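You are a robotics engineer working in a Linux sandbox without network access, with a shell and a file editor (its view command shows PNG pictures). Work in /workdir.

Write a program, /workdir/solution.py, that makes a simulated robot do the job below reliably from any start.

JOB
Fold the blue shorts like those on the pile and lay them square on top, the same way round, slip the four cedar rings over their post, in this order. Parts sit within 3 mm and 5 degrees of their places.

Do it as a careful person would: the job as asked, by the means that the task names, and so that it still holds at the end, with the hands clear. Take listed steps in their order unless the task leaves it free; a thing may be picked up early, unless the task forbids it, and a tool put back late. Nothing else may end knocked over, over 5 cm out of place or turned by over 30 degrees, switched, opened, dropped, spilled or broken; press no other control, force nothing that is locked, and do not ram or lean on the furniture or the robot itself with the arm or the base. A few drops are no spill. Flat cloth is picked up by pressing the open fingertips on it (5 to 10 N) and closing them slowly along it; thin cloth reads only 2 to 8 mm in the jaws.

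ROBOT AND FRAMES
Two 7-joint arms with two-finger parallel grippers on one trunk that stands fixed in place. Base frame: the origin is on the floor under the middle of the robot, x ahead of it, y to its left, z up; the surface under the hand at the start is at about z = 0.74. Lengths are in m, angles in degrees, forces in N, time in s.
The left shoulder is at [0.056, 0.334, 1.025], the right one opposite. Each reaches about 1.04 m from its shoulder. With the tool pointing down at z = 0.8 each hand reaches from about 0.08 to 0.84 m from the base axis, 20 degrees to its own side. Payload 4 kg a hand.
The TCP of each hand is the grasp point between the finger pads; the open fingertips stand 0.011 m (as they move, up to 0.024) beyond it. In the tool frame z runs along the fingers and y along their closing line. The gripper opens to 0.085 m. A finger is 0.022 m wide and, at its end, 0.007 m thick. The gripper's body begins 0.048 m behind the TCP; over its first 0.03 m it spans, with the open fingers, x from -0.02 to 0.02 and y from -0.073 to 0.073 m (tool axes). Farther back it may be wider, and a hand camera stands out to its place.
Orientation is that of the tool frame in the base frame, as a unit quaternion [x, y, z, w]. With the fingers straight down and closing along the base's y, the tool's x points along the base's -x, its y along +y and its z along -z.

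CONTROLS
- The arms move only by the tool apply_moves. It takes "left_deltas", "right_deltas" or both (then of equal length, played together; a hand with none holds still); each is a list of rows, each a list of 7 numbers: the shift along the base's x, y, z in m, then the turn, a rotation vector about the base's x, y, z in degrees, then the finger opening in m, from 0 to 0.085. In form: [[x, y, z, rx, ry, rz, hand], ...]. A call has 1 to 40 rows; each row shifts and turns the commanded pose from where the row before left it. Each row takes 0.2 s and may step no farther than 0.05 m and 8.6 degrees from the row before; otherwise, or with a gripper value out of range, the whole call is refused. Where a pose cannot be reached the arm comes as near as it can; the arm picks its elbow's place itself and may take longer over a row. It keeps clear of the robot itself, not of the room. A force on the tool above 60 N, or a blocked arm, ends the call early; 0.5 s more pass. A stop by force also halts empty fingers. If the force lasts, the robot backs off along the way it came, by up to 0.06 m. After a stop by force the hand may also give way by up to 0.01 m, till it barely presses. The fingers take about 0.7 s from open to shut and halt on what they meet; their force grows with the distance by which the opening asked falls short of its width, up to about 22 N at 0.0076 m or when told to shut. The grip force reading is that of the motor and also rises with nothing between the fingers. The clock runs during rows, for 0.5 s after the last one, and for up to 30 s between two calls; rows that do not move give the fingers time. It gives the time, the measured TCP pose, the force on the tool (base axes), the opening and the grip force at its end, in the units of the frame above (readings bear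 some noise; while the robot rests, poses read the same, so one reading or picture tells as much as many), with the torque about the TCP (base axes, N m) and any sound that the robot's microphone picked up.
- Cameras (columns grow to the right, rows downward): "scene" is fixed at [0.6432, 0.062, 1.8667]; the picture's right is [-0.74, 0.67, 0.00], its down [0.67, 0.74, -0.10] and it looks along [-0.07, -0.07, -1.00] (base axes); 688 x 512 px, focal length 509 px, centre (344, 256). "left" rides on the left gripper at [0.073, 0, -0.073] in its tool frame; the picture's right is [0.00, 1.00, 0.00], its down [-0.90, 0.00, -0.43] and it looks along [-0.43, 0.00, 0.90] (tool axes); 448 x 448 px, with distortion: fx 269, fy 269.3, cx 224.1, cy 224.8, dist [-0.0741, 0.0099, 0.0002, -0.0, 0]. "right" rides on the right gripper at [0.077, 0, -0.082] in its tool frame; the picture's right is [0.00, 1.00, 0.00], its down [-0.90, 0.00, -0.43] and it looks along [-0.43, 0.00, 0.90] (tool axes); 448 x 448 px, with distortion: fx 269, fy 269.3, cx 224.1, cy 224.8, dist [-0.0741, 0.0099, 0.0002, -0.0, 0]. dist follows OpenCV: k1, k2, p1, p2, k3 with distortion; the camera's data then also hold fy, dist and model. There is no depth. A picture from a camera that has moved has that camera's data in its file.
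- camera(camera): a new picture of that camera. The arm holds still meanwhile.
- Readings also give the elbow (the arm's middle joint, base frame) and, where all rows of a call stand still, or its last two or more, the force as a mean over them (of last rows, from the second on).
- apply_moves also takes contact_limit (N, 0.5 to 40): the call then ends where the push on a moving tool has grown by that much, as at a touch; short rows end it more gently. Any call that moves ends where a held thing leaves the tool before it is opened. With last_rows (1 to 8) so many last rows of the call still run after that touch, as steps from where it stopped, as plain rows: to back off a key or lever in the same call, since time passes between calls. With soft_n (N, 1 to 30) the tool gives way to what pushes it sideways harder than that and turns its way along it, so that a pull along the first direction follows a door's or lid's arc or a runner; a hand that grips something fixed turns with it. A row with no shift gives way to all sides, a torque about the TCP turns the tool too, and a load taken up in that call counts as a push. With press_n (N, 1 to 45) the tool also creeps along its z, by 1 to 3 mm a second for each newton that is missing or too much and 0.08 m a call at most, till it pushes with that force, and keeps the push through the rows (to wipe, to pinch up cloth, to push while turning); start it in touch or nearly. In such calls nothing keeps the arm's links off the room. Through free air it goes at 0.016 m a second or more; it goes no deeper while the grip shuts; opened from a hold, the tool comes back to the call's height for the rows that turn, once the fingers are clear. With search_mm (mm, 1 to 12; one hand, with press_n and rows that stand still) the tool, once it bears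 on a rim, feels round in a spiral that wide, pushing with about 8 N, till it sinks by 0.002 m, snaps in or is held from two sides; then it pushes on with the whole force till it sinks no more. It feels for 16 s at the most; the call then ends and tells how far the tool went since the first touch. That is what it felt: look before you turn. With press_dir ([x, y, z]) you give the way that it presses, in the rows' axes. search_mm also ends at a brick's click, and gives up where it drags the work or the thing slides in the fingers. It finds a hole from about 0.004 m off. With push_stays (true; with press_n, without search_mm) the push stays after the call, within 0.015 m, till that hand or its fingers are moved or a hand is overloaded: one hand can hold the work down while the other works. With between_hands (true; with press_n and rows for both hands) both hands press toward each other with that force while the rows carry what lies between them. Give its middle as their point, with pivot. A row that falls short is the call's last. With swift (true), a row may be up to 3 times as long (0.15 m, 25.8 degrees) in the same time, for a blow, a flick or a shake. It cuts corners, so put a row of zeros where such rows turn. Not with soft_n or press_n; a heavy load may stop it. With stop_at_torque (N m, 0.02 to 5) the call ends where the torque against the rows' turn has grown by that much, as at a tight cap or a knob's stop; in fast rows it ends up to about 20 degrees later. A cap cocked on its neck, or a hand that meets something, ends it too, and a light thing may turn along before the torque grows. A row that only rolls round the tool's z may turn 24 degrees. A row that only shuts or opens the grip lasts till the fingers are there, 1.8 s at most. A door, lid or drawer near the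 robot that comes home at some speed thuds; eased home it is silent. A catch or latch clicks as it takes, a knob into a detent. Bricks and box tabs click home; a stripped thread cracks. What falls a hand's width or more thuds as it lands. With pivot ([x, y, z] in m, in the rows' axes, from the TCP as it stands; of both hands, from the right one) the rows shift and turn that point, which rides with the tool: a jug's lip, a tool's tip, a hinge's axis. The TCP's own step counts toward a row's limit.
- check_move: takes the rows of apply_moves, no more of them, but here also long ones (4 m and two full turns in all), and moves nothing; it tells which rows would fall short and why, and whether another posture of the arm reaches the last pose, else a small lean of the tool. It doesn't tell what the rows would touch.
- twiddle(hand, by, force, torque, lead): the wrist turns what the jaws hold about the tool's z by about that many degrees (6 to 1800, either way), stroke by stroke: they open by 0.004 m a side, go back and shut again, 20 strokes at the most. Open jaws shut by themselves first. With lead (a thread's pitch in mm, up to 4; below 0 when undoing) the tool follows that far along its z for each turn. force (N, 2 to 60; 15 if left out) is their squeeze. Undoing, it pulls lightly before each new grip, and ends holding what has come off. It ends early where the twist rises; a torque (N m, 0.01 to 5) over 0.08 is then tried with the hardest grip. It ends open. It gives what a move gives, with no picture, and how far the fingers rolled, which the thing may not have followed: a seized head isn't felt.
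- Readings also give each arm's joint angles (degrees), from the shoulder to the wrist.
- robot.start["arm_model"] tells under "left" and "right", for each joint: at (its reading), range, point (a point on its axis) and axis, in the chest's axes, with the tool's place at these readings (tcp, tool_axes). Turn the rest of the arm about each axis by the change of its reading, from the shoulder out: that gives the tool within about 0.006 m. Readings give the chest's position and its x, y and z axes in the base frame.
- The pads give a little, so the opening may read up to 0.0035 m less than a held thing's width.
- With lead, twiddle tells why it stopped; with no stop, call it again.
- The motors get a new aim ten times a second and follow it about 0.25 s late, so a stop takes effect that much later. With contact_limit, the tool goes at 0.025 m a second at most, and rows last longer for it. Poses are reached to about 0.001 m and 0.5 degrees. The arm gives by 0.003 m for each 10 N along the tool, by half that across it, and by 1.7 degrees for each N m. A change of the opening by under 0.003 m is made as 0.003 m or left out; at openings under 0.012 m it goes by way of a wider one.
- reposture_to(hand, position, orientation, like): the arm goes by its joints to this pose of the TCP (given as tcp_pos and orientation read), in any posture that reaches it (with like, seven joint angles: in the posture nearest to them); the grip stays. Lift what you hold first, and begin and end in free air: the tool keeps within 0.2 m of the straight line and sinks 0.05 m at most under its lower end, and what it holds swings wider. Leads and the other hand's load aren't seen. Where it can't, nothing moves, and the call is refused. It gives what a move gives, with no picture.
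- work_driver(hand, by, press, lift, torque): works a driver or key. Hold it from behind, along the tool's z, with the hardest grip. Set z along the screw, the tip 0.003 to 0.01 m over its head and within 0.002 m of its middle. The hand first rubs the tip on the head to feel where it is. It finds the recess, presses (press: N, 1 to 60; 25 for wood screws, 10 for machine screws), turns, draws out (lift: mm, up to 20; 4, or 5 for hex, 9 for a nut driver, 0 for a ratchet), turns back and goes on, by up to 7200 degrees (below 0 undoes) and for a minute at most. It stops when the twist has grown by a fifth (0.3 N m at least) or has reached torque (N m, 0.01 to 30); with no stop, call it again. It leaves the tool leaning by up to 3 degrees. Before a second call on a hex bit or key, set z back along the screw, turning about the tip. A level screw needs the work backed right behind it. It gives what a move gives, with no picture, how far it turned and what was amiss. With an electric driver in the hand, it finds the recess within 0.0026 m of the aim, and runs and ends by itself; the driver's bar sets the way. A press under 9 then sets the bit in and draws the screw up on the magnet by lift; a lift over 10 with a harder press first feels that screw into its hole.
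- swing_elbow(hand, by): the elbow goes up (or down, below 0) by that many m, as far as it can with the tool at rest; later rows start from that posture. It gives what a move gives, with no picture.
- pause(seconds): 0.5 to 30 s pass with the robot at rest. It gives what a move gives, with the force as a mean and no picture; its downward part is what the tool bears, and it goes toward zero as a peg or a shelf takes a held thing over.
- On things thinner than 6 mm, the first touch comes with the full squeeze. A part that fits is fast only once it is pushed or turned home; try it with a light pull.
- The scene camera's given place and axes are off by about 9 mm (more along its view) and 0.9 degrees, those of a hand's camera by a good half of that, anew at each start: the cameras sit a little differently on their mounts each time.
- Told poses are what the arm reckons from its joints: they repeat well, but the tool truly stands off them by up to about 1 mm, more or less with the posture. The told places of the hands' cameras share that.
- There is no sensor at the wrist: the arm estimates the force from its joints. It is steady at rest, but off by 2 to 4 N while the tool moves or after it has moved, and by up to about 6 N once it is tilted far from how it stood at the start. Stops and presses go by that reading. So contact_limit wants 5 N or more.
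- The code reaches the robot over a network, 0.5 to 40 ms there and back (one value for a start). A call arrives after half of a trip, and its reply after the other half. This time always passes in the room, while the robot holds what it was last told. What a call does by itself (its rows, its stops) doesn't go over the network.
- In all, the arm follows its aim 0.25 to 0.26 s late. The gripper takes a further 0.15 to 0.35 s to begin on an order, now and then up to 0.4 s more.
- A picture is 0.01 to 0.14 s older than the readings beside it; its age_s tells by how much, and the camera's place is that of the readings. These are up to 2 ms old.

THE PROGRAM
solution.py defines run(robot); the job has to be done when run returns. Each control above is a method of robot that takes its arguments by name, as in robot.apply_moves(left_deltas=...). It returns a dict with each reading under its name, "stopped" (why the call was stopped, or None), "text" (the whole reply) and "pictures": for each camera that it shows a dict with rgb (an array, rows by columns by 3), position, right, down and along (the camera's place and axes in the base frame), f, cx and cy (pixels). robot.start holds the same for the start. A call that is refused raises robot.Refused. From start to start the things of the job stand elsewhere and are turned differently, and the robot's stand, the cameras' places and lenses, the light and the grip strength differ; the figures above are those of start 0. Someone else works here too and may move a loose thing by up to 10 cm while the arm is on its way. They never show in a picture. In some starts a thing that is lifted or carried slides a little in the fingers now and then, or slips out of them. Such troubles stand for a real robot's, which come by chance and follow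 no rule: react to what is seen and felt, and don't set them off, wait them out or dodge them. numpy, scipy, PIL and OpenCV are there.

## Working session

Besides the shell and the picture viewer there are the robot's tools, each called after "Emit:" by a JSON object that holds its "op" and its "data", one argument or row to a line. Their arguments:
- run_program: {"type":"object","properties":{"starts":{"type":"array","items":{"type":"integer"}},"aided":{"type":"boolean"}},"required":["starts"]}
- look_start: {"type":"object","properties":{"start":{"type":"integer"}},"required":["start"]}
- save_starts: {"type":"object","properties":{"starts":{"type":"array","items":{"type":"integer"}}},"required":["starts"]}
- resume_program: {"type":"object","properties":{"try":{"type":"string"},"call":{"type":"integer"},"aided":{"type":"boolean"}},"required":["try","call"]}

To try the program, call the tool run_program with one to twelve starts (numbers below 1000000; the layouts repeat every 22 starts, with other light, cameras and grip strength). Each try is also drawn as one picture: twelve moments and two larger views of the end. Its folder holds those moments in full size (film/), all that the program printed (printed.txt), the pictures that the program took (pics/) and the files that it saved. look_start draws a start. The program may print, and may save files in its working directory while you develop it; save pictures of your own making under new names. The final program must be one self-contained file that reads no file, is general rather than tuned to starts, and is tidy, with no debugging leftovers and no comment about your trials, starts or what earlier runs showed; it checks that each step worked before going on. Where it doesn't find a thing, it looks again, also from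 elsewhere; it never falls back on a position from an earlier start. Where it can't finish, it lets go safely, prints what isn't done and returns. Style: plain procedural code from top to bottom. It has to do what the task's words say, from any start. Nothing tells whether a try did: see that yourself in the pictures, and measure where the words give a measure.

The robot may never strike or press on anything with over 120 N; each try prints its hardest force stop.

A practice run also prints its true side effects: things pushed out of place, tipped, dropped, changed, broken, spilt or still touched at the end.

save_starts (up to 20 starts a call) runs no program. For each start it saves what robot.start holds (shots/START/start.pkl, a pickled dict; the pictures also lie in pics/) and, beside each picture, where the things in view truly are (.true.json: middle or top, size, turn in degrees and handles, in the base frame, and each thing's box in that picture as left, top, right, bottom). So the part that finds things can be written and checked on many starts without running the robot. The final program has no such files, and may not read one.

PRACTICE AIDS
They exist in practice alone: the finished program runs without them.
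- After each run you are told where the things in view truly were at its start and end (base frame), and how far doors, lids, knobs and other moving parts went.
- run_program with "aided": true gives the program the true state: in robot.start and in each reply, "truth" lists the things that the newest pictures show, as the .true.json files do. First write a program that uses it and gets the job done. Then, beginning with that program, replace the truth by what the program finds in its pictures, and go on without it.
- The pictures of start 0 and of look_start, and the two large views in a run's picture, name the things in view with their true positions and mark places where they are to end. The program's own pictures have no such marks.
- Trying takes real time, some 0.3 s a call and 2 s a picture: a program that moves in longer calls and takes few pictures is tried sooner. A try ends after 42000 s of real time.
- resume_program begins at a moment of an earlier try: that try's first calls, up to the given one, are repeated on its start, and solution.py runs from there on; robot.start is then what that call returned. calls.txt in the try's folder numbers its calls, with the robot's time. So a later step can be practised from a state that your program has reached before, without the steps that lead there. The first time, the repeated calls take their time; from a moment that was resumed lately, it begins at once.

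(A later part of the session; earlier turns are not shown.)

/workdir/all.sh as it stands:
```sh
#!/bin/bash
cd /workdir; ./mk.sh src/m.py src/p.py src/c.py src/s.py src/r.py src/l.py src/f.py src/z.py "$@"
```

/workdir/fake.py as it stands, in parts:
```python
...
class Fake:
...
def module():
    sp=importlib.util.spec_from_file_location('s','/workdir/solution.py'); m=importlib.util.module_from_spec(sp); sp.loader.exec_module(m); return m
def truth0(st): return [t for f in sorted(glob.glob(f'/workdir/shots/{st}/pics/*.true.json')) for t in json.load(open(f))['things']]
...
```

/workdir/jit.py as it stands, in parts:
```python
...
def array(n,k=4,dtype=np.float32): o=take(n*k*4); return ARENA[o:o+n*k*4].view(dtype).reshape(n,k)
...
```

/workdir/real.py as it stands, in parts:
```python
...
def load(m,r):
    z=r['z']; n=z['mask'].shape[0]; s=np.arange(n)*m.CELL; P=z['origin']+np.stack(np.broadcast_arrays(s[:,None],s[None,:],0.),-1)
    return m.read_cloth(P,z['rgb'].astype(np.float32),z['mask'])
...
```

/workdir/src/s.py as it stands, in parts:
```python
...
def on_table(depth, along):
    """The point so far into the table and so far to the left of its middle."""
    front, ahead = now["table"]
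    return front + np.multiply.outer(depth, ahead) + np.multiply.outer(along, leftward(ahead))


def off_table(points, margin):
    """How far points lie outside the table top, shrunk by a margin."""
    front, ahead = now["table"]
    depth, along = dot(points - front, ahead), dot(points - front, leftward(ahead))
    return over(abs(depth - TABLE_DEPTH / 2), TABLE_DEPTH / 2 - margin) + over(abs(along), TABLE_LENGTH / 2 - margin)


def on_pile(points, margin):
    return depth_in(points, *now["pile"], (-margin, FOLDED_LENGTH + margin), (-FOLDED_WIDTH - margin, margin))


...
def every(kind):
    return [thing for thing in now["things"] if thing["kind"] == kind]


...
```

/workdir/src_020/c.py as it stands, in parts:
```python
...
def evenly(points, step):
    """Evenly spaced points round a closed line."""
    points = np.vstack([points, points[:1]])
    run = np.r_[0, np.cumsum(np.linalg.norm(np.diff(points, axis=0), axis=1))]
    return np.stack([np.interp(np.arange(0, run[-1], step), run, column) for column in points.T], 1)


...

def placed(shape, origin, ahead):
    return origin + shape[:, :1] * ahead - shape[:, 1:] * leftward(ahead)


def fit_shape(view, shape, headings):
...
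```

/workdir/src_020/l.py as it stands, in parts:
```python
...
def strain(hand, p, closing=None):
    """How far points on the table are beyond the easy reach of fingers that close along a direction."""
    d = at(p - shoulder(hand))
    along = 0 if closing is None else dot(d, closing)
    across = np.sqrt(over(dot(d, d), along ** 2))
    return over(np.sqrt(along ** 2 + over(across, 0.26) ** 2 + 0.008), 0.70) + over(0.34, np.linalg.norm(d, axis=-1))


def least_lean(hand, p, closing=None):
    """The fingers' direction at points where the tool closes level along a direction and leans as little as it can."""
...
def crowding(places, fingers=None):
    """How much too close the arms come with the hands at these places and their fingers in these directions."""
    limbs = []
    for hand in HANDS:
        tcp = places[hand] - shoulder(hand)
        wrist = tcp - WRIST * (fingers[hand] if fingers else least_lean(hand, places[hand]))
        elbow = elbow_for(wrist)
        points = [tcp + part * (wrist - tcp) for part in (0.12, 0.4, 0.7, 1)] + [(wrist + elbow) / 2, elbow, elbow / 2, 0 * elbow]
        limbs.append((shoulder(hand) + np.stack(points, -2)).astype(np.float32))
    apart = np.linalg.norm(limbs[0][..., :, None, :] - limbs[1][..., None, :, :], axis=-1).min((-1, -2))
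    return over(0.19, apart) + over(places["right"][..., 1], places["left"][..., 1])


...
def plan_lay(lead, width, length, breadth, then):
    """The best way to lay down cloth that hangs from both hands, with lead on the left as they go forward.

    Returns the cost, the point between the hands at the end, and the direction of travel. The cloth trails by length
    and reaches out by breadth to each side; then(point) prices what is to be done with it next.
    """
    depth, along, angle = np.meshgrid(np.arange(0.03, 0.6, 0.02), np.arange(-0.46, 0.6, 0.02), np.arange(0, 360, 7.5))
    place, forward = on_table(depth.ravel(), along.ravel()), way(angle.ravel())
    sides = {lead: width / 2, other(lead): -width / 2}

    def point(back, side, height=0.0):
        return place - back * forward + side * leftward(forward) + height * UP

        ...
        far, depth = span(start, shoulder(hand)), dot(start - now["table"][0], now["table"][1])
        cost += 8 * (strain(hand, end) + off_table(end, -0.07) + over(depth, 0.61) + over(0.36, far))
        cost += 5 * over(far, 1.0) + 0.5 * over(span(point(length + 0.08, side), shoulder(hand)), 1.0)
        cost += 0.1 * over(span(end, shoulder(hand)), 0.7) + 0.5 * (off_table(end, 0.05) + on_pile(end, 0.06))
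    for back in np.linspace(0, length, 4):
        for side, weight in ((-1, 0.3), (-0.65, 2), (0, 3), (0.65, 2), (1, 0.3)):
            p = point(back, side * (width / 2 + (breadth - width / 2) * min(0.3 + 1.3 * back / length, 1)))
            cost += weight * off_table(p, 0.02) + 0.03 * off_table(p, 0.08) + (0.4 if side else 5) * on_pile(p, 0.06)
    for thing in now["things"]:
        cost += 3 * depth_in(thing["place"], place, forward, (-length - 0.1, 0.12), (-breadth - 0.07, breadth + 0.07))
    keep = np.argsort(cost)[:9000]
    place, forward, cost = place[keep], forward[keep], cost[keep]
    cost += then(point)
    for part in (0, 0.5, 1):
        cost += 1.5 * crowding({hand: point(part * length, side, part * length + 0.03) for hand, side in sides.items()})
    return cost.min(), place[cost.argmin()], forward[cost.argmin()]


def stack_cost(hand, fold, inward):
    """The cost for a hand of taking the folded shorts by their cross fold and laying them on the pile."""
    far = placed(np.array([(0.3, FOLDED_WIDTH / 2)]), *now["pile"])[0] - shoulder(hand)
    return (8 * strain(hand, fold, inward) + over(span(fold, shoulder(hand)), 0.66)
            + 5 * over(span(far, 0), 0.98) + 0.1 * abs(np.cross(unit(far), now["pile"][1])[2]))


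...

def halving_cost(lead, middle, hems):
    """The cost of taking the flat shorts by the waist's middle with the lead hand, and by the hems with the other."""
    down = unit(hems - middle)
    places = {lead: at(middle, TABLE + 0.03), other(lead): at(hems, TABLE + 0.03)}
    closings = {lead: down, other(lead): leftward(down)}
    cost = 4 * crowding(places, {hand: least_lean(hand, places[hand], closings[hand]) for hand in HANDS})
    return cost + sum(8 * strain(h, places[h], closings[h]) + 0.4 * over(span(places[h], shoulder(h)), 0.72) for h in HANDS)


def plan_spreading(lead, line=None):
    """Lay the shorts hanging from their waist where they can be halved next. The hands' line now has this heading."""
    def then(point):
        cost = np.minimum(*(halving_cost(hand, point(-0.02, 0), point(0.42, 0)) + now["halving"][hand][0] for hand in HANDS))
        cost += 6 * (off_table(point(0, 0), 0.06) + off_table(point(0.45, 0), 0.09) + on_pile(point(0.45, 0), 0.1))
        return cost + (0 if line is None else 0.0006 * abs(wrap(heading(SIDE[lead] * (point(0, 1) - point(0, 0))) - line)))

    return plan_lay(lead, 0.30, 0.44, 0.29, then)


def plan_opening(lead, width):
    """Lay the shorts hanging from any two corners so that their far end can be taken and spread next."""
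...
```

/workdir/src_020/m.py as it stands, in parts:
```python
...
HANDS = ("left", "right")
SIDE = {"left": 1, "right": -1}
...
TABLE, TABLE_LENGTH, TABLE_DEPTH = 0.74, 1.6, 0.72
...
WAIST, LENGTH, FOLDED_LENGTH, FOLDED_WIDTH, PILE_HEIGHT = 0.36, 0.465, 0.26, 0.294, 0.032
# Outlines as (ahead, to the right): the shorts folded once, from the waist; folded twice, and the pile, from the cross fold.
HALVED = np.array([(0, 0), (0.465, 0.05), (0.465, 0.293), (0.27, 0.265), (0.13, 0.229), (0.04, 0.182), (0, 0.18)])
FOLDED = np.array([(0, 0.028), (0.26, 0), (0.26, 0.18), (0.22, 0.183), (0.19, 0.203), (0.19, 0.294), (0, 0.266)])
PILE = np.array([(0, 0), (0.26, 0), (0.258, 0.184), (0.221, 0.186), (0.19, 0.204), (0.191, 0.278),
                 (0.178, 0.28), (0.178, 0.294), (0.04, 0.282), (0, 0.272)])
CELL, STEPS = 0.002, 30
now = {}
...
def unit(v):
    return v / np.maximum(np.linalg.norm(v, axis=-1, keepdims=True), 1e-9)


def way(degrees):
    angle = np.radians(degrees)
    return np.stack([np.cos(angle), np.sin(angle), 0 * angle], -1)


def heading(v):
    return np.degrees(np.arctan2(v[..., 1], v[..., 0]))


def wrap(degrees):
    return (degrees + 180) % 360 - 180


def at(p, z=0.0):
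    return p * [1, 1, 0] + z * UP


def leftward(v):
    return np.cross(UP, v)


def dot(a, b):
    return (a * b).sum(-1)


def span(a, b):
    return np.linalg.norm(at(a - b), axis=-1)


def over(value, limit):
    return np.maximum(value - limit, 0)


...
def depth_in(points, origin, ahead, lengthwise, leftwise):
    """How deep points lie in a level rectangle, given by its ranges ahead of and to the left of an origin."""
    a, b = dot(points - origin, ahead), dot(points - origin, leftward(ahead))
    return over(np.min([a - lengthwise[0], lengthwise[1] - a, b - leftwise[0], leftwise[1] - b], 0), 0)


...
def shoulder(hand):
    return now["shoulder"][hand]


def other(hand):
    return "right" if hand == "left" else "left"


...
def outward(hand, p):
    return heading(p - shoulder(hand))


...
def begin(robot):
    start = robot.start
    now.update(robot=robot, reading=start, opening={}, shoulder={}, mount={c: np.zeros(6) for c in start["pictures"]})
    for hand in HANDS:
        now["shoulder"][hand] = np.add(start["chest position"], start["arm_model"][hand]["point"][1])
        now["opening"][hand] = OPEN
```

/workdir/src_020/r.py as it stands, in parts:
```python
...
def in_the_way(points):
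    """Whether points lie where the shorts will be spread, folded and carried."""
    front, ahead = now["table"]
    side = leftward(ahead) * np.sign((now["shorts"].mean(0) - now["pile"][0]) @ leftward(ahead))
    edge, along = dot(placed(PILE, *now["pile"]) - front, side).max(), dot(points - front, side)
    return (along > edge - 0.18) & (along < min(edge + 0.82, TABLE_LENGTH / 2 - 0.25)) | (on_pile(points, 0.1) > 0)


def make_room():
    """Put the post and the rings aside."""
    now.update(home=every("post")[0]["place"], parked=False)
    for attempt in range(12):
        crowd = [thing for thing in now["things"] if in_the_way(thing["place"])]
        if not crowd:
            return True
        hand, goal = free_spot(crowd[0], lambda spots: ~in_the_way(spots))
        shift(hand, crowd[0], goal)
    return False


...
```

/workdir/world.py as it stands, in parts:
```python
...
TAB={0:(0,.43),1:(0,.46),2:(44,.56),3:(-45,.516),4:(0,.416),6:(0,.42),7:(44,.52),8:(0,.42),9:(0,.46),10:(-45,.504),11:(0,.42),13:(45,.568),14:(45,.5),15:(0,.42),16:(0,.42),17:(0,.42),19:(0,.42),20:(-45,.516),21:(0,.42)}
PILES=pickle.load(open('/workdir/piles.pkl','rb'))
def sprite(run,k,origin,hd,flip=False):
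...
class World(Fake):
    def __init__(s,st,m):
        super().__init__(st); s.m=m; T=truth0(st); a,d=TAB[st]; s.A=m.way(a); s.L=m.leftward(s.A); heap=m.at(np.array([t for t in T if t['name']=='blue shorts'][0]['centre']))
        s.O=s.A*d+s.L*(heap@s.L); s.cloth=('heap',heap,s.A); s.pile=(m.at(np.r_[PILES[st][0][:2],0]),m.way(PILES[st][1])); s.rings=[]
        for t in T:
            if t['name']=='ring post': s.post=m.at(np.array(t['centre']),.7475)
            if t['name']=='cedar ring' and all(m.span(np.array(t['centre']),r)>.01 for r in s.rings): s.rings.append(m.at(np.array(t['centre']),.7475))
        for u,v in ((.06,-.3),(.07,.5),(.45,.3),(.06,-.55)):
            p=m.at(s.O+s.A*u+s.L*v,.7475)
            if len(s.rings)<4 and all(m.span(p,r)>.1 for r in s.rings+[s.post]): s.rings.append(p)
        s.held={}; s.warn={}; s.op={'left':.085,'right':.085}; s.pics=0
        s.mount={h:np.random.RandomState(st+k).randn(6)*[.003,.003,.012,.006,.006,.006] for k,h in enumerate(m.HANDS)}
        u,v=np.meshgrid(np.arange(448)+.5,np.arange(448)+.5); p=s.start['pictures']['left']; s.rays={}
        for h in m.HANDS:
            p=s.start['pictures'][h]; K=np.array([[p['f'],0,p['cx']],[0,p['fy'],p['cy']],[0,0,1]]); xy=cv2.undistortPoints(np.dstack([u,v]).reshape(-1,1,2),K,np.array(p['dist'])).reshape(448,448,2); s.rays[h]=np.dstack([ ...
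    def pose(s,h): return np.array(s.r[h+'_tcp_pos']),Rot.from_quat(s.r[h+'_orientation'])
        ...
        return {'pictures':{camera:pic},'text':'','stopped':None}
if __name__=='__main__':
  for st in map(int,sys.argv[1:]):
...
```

```bash
cd /workdir; python3 - <<'E'
import re,pickle,numpy as np
def sub(f,a,b):
    s=open(f).read(); assert s.count(a)==1,(f,a,s.count(a)); open(f,'w').write(s.replace(a,b))
def cut(f,first,last,new):
    s=open(f).read(); i=s.index(first); j=s.index(last,i) if last else len(s); open(f,'w').write(s[:i]+new+s[j:])
P=pickle.load(open('piles.pkl','rb')); P.update({5:(np.array([.64,-.185]),0.),12:(np.array([.63,-.24]),0.),18:(np.array([.65,-.33]),0.)}); pickle.dump(P,open('piles.pkl','wb'))
sub('world.py','TAB={0:','TAB={5:(0,.42),12:(0,.42),18:(0,.42),0:')
cut('src/m.py','# Outlines as','PILE = np','''# Outlines as (ahead, to the right), from the left end of the cross fold: the shorts folded lengthwise, and the pile.
HALVED = np.array([(0.25, 0), (-0.215, 0.05), (-0.215, 0.293), (-0.02, 0.265), (0.12, 0.229), (0.21, 0.182), (0.25, 0.18)])
''')
sub('src/m.py','CELL, STEPS =','PILE_MIDDLE, PILE_HALF = (0.127, 0.148), (0.139, 0.158)\nCELL, STEPS =')
sub('src/c.py','''def placed(shape, origin, ahead):
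    return origin + shape[:, :1] * ahead - shape[:, 1:] * leftward(ahead)
''','''def placed(shape, origin, ahead):
    shape = np.asarray(shape)
    return origin + shape[..., :1] * ahead - shape[..., 1:] * leftward(ahead)
''')
sub('src/s.py','''def on_pile(points, margin):
    return depth_in(points, *now["pile"], (''','''def on_pile(points, margin, pose=None):
    return depth_in(points, *(pose or now["pile"]), (''')
sub('src/l.py','''    apart = np.linalg.norm(limbs[0][..., :, None, :] - limbs[1][..., None, :, :], axis=-1).min((-1, -2))
    return over(0.19, apart) + over''','''    radii = np.float32([0.075, 0.085] + [0.095] * 6)
    apart = np.linalg.norm(limbs[0][..., :, None, :] - limbs[1][..., None, :, :], axis=-1) - radii - radii[:, None]
    return over(0, apart.min((-1, -2))) + over''')
cut('src/l.py','def stack_cost','def halving_cost','''def part_way(pose, goal, part):
    """The pile's pose when it has gone this part of the way to a goal."""
    ahead = way(heading(pose[1]) + part * wrap(heading(goal[1]) - heading(pose[1])))
    middle = (1 - part) * placed(PILE_MIDDLE, *pose) + part * placed(PILE_MIDDLE, *goal)
    return middle - placed(PILE_MIDDLE, 0, ahead), ahead


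def stacking_cost(pose):
    """The cost of laying the shorts on the pile with both hands, if the pile lay so."""
    cost = 0
    for hand, right in zip(HANDS, (0.06, 0.22)):
        start, end = placed((0.32, right), *pose), placed((0.015, right), *pose)
        cost += 8 * (strain(hand, end) + over(0.42, span(end, shoulder(hand))) + over(dot(start - now["table"][0], now["table"][1]), 0.61))
        cost += 8 * over(span(start, shoulder(hand)), 1.0) + 0.004 * over(abs(wrap(heading(pose[1]) - outward(hand, end))), 90)
    return cost


def berths(count):
    """The best poses to draw the pile to, so that both hands reach over it: their costs, origins and directions."""
    start = now["pile"]
    shifts = np.arange(-0.6, 0.6, 0.02)
    x, y, roll = (values.ravel() for values in np.meshgrid(shifts, shifts, np.arange(-60, 61, 7.5)))
    ahead = way(heading(start[1]) + roll)
    goal = placed(PILE_MIDDLE, *start) + np.c_[x, y, 0 * x] - placed(PILE_MIDDLE, 0, ahead), ahead
    far = np.hypot(x, y)
    cost = stacking_cost(goal) + 0.1 * (far > 0.01) + 0.6 * far + 0.002 * abs(roll) + 0.02 * over(abs(roll), 200 * far)
    cost += sum(8 * off_table(placed(corner, *goal), 0.02) for corner in PILE[[0, 1, 7, 9]])
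    for thing in now["things"]:
        cost += sum(8 * on_pile(thing["place"], 0.065, part_way(start, goal, part)) for part in (0.3, 0.65, 1))
    best = np.argsort(cost)[:count]
    return cost[best], goal[0][best], goal[1][best]


def blocking(rim, origins, aheads):
    """For each berth, how much cloth with these points on its rim lies in the pile's way there."""
    poses = [part_way(now["pile"], (origins, aheads), part) for part in (0.6, 1)]
    return sum(on_pile(p[..., None, :], 0.035, pose) for p in rim for pose in poses)


def crossing_cost(left, right):
    """The cost of taking the halved shorts at both ends of their cross fold."""
    across = unit(right - left)
    places = {"left": at(left + 0.03 * across, TABLE + 0.03), "right": at(right - 0.04 * across, TABLE + 0.03)}
    fingers = {hand: unit(least_lean(hand, places[hand], across) + 0.15 * SIDE[hand] * across) for hand in HANDS}
    cost = 4 * crowding(places, fingers)
    for hand, p in places.items():
        roll, far = abs(wrap(heading(across) + 90 - outward(hand, p))), span(p, shoulder(hand))
        cost += 8 * strain(hand, p - 0.05 * SIDE[hand] * across, across) + 0.4 * over(far, 0.72)
        cost += 0.002 * over(roll, 70) + 0.03 * over(roll, 130) + 4 * over(far, 0.72) * (roll > 95)
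    return cost


def plan_halving(lead):
    """Lay the shorts hanging from their middle line, hems in the lead hand, where they can be taken and put on the pile."""
    costs, origins, aheads = (values[::12] for values in berths(720))

    def then(point):
        rim = [point(*p) for p in ((0, -0.245), (0.18, -0.225), (0.24, 0.02), (0.245, 0.255), (0, 0.23), (0, 0))]
        cost = crossing_cost(point(0, 0.005), point(0.24, 0.03)) + sum(3 * (off_table(p, 0.02) + on_pile(p, 0.05)) for p in rim)
        return cost + (costs - costs[0] + 4 * blocking(rim, origins, aheads)).min(1)

    return plan_lay(lead, 0.42, 0.25, 0.24, then)


''')
sub('src/l.py','"""The cost of taking the flat shorts by the waist\'s middle with the lead hand, and by the hems with the other."""','"""The cost of taking the flat shorts by the hems with the lead hand, and by the waist\'s middle with the other."""')
sub('src/l.py','''    places = {lead: at(middle, TABLE + 0.03), other(lead): at(hems, TABLE + 0.03)}
    closings = {lead: down, other(lead): leftward(down)}''','''    places = {lead: at(hems, TABLE + 0.03), other(lead): at(middle + 0.03 * down, TABLE + 0.03)}
    closings = {lead: leftward(down), other(lead): down}''')
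sub('src/l.py','then(point) prices','then(point) prices')
sub('src/l.py','keep = np.argsort(cost)[:9000]','keep = np.argsort(cost)[:12000]')
sub('src/r.py','''    return (along > edge - 0.18) & (along < min(edge + 0.82, TABLE_LENGTH / 2 - 0.25)) | (on_pile(points, 0.1) > 0)''','''    swept = sum(on_pile(points, 0.1, part_way(now["pile"], now["berth"], part)) for part in (0, 0.5, 1))
    return (along > edge - 0.18) & (along < min(edge + 0.82, TABLE_LENGTH / 2 - 0.25)) | (swept > 0)''')
sub('src/r.py','''    now.update(home=every("post")[0]["place"], parked=False)''','''    now.update(home=every("post")[0]["place"], parked=False, berth=[values[0] for values in berths(1, [])[1:]])''')
sub('src/l.py','def berths(count):','def berths(count, things):')
sub('src/l.py','''    for thing in now["things"]:
        cost += sum(8''','''    for thing in things:
        cost += sum(8''')
sub('src/l.py','berths(720))','berths(720, now["things"]))')
E
cat > plans.py <<'E'
import sys,numpy as np,cv2,pickle,time
from fake import module,truth0,Fake
from world import TAB,PILES
from multiprocessing import Pool
FLAT=np.array([(0,-.178),(.04,-.185),(.26,-.27),(.46,-.285),(.46,-.03),(.28,0),(.46,.03),(.46,.285),(.26,.27),(.04,.185),(0,.178)])
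def setup(st):
    m=module(); m.begin(Fake(st)); T=truth0(st); a,d=TAB[st]; A=m.way(a); L=m.leftward(A); heap=m.at(np.array([t for t in T if t['name']=='blue shorts'][0]['centre']))
    m.now.update(table=(m.at(A*d+L*(heap@L),.74),A),pile=(m.at(np.r_[PILES[st][0][:2],0],.74),m.way(PILES[st][1])),things=[]); return m,heap
def job(st):
    m,heap=setup(st); im=np.full((270,330,3),255,np.uint8); S=170; t=time.time()
    px=lambda P: np.round(np.c_[165-np.atleast_2d(P)[:,1]*S,245-np.atleast_2d(P)[:,0]*S]).astype(np.int32)
    def poly(P,c): cv2.polylines(im,[px(P)],True,c,1,cv2.LINE_AA)
    poly(np.array([m.on_table(u,v) for u,v in ((0,-.8),(0,.8),(.72,.8),(.72,-.8))]),(0,0,0)); poly(m.placed(m.PILE,*m.now['pile']),(200,0,0))
    for h in m.HANDS: cv2.circle(im,tuple(px(m.shoulder(h))[0]),int(.95*S),(200,200,200)); cv2.circle(im,tuple(px(m.shoulder(h))[0]),3,(0,0,0),-1)
    H=m.now['halving']={h:m.plan_halving(h) for h in m.HANDS}; Sp=m.now['spreading']={h:m.plan_spreading(h) for h in m.HANDS}
    c,p,f=min(Sp.values(),key=lambda x:x[0]); poly(m.placed(FLAT,p,-f),(0,150,0))
    lead=min(m.HANDS,key=lambda h:m.halving_cost(h,p,p-.43*f)+H[h][0]); c,p,f=H[lead]; a=m.way(m.heading(f)-90+6); strip=m.placed(m.HALVED,p+.027*m.leftward(a),a); poly(strip,(0,0,255))
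    C,O,A=m.berths(2000,[]); T=C+4*m.blocking(m.evenly(strip,.15),O,A); k=T.argmin(); poly(m.placed(m.PILE,O[k],A[k]),(255,150,0))
    cv2.putText(im,f"{st} hems {lead}",(5,15),0,.5,(0,0,0))
    return im,' | '.join([f'{st:2d}']+[f"{n} "+' '.join(f"{h[0]}{D[h][0]:.2f}" for h in D) for n,D in (('half',H),('spread',Sp))])+f" | cross {m.crossing_cost(p,p-.24*m.leftward(a)):.2f} berth {C[0]:.2f} {T[k]:.2f} stack {m.stacking_cost((O[k],A[k])):.2f} move {m.span(m.placed(m.PILE_MIDDLE,O[k],A[k]),m.placed(m.PILE_MIDDLE,*m.now['pile'])):.2f} {m.wrap(m.heading(A[k])-PILES[st][1]):.0f} cpu {time.time()-t:.1f}"
if __name__=='__main__':
  with Pool(2) as p: R=p.map(job,map(int,sys.argv[1:]))
  ims=[r[0] for r in R]; print(*[r[1] for r in R],sep='\n')
  while len(ims)%4: ims.append(ims[0]*0+255)
  cv2.imwrite('v/a.png',np.vstack([np.hstack(ims[k:k+4]) for k in range(0,len(ims),4)]))
E
./all.sh; export OMP_NUM_THREADS=1; python3 plans.py 0 1 4 6 8 17 2 7 13 14 3 10
```

```text
 0 | half l0.07 r0.03 | spread l0.18 r0.14 | cross 0.04 berth 0.20 0.20 stack 0.00 move 0.14 8 cpu 4.3
 1 | half l0.08 r0.04 | spread l0.23 r0.19 | cross 0.06 berth 0.29 0.29 stack 0.00 move 0.24 22 cpu 3.9
 4 | half l0.70 r0.10 | spread l0.90 r0.66 | cross 0.14 berth 0.00 0.00 stack 0.00 move 0.00 0 cpu 4.2
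 6 | half l0.09 r0.02 | spread l0.18 r0.18 | cross 0.02 berth 0.14 0.14 stack 0.00 move 0.04 8 cpu 4.0
 8 | half l0.05 r0.01 | spread l0.15 r0.08 | cross 0.03 berth 0.15 0.15 stack 0.00 move 0.06 8 cpu 3.8
17 | half l0.04 r0.01 | spread l0.13 r0.06 | cross 0.03 berth 0.18 0.18 stack 0.00 move 0.09 15 cpu 4.0
 2 | half l1.57 r0.80 | spread l2.11 r2.33 | cross 0.89 berth 0.29 0.75 stack 0.17 move 0.26 -52 cpu 3.7
 7 | half l1.69 r0.50 | spread l2.13 r1.60 | cross 0.64 berth 0.26 0.31 stack 0.00 move 0.15 -30 cpu 4.0
13 | half l1.72 r0.96 | spread l2.28 r2.54 | cross 1.00 berth 0.33 1.00 stack 0.00 move 0.24 -60 cpu 4.0
14 | half l1.42 r0.17 | spread l1.65 r0.96 | cross 0.55 berth 0.27 0.31 stack 0.01 move 0.18 -30 cpu 3.6
 3 | half l0.15 r0.41 | spread l0.57 r0.79 | cross 0.30 berth 0.39 0.41 stack 0.00 move 0.31 60 cpu 4.2
10 | half l0.12 r0.20 | spread l0.36 r0.54 | cross 0.27 berth 0.42 0.42 stack 0.00 move 0.33 60 cpu 3.8
```

View /workdir/v/a.png

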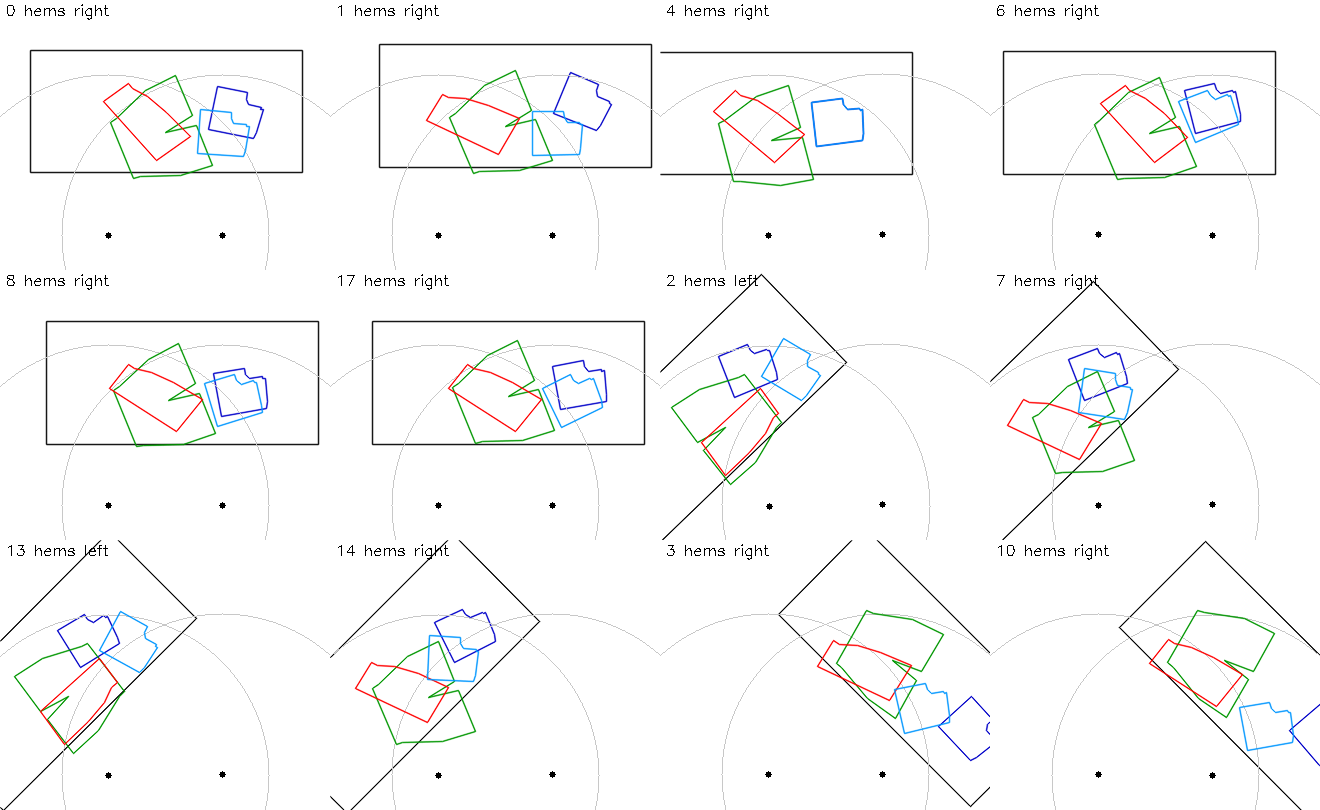

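```bash
cd /workdir; cat > ed.py <<'E'
def sub(f,a,b):
    s=open(f).read(); assert s.count(a)==1,(f,a,s.count(a)); open(f,'w').write(s.replace(a,b))
def cut(f,first,last,new):
    s=open(f).read(); i=s.index(first); j=s.index(last,i) if last else len(s); open(f,'w').write(s[:i]+new+s[j:])
E
python3 - <<'E'
from ed import *
cut('src/l.py','def part_way','def crossing_cost','')
cut('src/l.py','    costs, origins, aheads = (values','def halving_cost','''    def then(point):
        rim = [point(*p) for p in ((0, -0.245), (0.18, -0.225), (0.24, 0.02), (0.245, 0.255), (0, 0.23), (0, 0))]
        return crossing_cost(point(0, 0.005), point(0.24, 0.03)) + sum(3 * (off_table(p, 0.02) + on_pile(p, 0.05)) for p in rim)

    return plan_lay(lead, 0.42, 0.25, 0.24, then)


''')
open('src/l.py','a').write('''

def plan_folding():
    """Plan where the shorts are halved and spread, for each hand as the lead. Returns the least cost."""
    now["halving"] = {hand: plan_halving(hand) for hand in HANDS}
    now["spreading"] = {hand: plan_spreading(hand) for hand in HANDS}
    return min(plan[0] for plan in now["spreading"].values())


def part_way(pose, goal, part):
    """The pile's pose when it has gone this part of the way to a goal."""
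    ahead = way(heading(pose[1]) + part * wrap(heading(goal[1]) - heading(pose[1])))
    middle = (1 - part) * placed(PILE_MIDDLE, *pose) + part * placed(PILE_MIDDLE, *goal)
    return middle - placed(PILE_MIDDLE, 0, ahead), ahead


def stacking_cost(pose):
    """The cost of laying the shorts on the pile with both hands, if the pile lay so."""
    cost = 0
    for hand, right in zip(HANDS, (0.06, 0.22)):
        start, end = placed((0.32, right), *pose), placed((0.015, right), *pose)
        cost += 8 * (strain(hand, end) + over(0.42, span(end, shoulder(hand))) + over(dot(start - now["table"][0], now["table"][1]), 0.61))
        cost += 8 * over(span(start, shoulder(hand)), 1.0) + 0.004 * over(abs(wrap(heading(pose[1]) - outward(hand, end))), 90)
    return cost


def choose_berth():
    """The pose for the pile in which both hands reach over it and there is room to fold the shorts beside it."""
    start, things, shifts = now["pile"], now["things"], np.arange(-0.5, 0.5, 0.02)
    depth, along, roll = (values.ravel() for values in np.meshgrid(shifts, shifts, np.arange(-60, 61, 7.5)))
    middle, ahead = placed(PILE_MIDDLE, *start) + on_table(depth, along) - on_table(0, 0), way(heading(start[1]) + roll)
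    goal, far = (middle - placed(PILE_MIDDLE, 0, ahead), ahead), np.hypot(depth, along)
    cost = stacking_cost(goal) + 0.1 * (far > 0.01) + 0.6 * far + 0.002 * abs(roll) + 0.02 * over(abs(roll), 200 * far)
    cost += 8 * np.minimum(*(over(span(middle, shoulder(hand)), 0.88) for hand in HANDS))
    cost += sum(8 * off_table(placed(corner, *goal), 0.015) for corner in PILE[[0, 1, 7, 9]])
    cost += 8 * np.max([on_pile(now["shorts"][::15, None], 0.035, part_way(start, goal, part)) for part in (0.5, 1)], (0, 1))
    options = []
    for lane in shifts[1::2]:
        k = np.argmin(cost + (abs(along - lane) > 0.001) * 9)
        if cost[k] < cost.min() + 0.5:
            now.update(pile=(goal[0][k], goal[1][k]), things=[])
            options.append((cost[k] + plan_folding(), now["pile"]))
    now.update(pile=start, things=things)
    return min(options, key=lambda option: option[0])[1]
''')
sub('src/l.py','keep = np.argsort(cost)[:12000]','keep = np.argsort(cost)[:9000]')
sub('src/r.py','berth=[values[0] for values in berths(1, [])[1:]])','berth=choose_berth())')
cut('plans.py',"    H=m.now['halving']=","if __name__","""    m.now['shorts']=m.at(heap,.74)+m.way(np.arange(0,360,1.))*[.14,.14,0]+np.outer(m.way(np.arange(0,360,1.))@m.leftward(m.now['table'][1]),m.leftward(m.now['table'][1]))*.025; poly(m.now['shorts'],(150,150,150))
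    home=m.now['pile']; B=m.now['pile']=m.choose_berth(); m.plan_folding(); H=m.now['halving']; Sp=m.now['spreading']; Op={h:m.plan_opening(h,.45) for h in m.HANDS}
    c,p,f=min(Sp.values(),key=lambda x:x[0]); poly(m.placed(FLAT,p,-f),(0,150,0))
    lead=min(m.HANDS,key=lambda h:m.halving_cost(h,p+.02*f,p-.42*f)+H[h][0]); hc=m.halving_cost(lead,p+.02*f,p-.42*f); c,p,f=H[lead]; a=m.way(m.heading(f)-90+6); strip=m.placed(m.HALVED,p+.027*m.leftward(a),a); poly(strip,(0,0,255)); poly(m.placed(m.PILE,*B),(255,150,0))
    cv2.putText(im,f"{st} hems {lead}",(5,15),0,.5,(0,0,0))
    return im,' | '.join([f'{st:2d}']+[f"{n} "+' '.join(f"{h[0]}{D[h][0]:.2f}" for h in D) for n,D in (('half',H),('spread',Sp),('open',Op))])+f" | hgrip {hc:.2f} cross {m.crossing_cost(p,p-.24*m.leftward(a)*-1*-1):.2f} stack {m.stacking_cost(B):.2f} move {m.span(m.placed(m.PILE_MIDDLE,*B),m.placed(m.PILE_MIDDLE,*home)):.2f} {m.wrap(m.heading(B[1])-PILES[st][1]):.0f} cpu {time.time()-t:.1f}"
""")
E
./all.sh; export OMP_NUM_THREADS=1; python3 plans.py 0 1 4 6 2 7 13 14 3 10 20 21
```

```text
 0 | half l0.05 r0.01 | spread l0.16 r0.12 | open l0.21 r0.23 | hgrip 0.00 cross 0.02 stack 0.00 move 0.16 22 cpu 24.2
 1 | half l0.08 r0.03 | spread l0.23 r0.21 | open l0.31 r0.31 | hgrip 0.00 cross 0.04 stack 0.07 move 0.20 38 cpu 20.0
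 4 | half l0.28 r0.05 | spread l0.41 r0.23 | open l0.34 r0.50 | hgrip 0.02 cross 0.06 stack 0.00 move 0.12 0 cpu 26.4
 6 | half l0.07 r0.01 | spread l0.16 r0.13 | open l0.22 r0.23 | hgrip 0.00 cross 0.02 stack 0.00 move 0.09 8 cpu 27.1
 2 | half l1.23 r0.36 | spread l1.56 r1.84 | open l2.07 r1.81 | hgrip 0.09 cross 0.84 stack 0.03 move 0.26 -45 cpu 20.1
 7 | half l1.15 r0.15 | spread l1.43 r1.13 | open l1.32 r1.63 | hgrip 0.31 cross 0.54 stack 0.00 move 0.18 -38 cpu 24.8
13 | half l1.08 r0.33 | spread l1.40 r1.67 | open l1.85 r1.65 | hgrip 0.09 cross 0.85 stack 0.29 move 0.30 -60 cpu 19.9
14 | half l1.15 r0.12 | spread l1.41 r1.02 | open l1.19 r1.61 | hgrip 0.05 cross 0.52 stack 0.20 move 0.11 -22 cpu 24.1
 3 | half l0.13 r0.33 | spread l0.50 r0.87 | open l0.97 r0.61 | hgrip 0.09 cross 0.39 stack 0.00 move 0.20 52 cpu 29.9
10 | half l0.12 r0.20 | spread l0.36 r0.56 | open l0.64 r0.47 | hgrip 0.09 cross 0.27 stack 0.00 move 0.30 52 cpu 27.3
20 | half l0.13 r0.32 | spread l0.48 r0.73 | open l0.82 r0.59 | hgrip 0.09 cross 0.38 stack 0.10 move 0.20 45 cpu 39.1
21 | half l0.06 r0.02 | spread l0.16 r0.14 | open l0.23 r0.23 | hgrip 0.00 cross 0.03 stack 0.00 move 0.06 8 cpu 23.2
```

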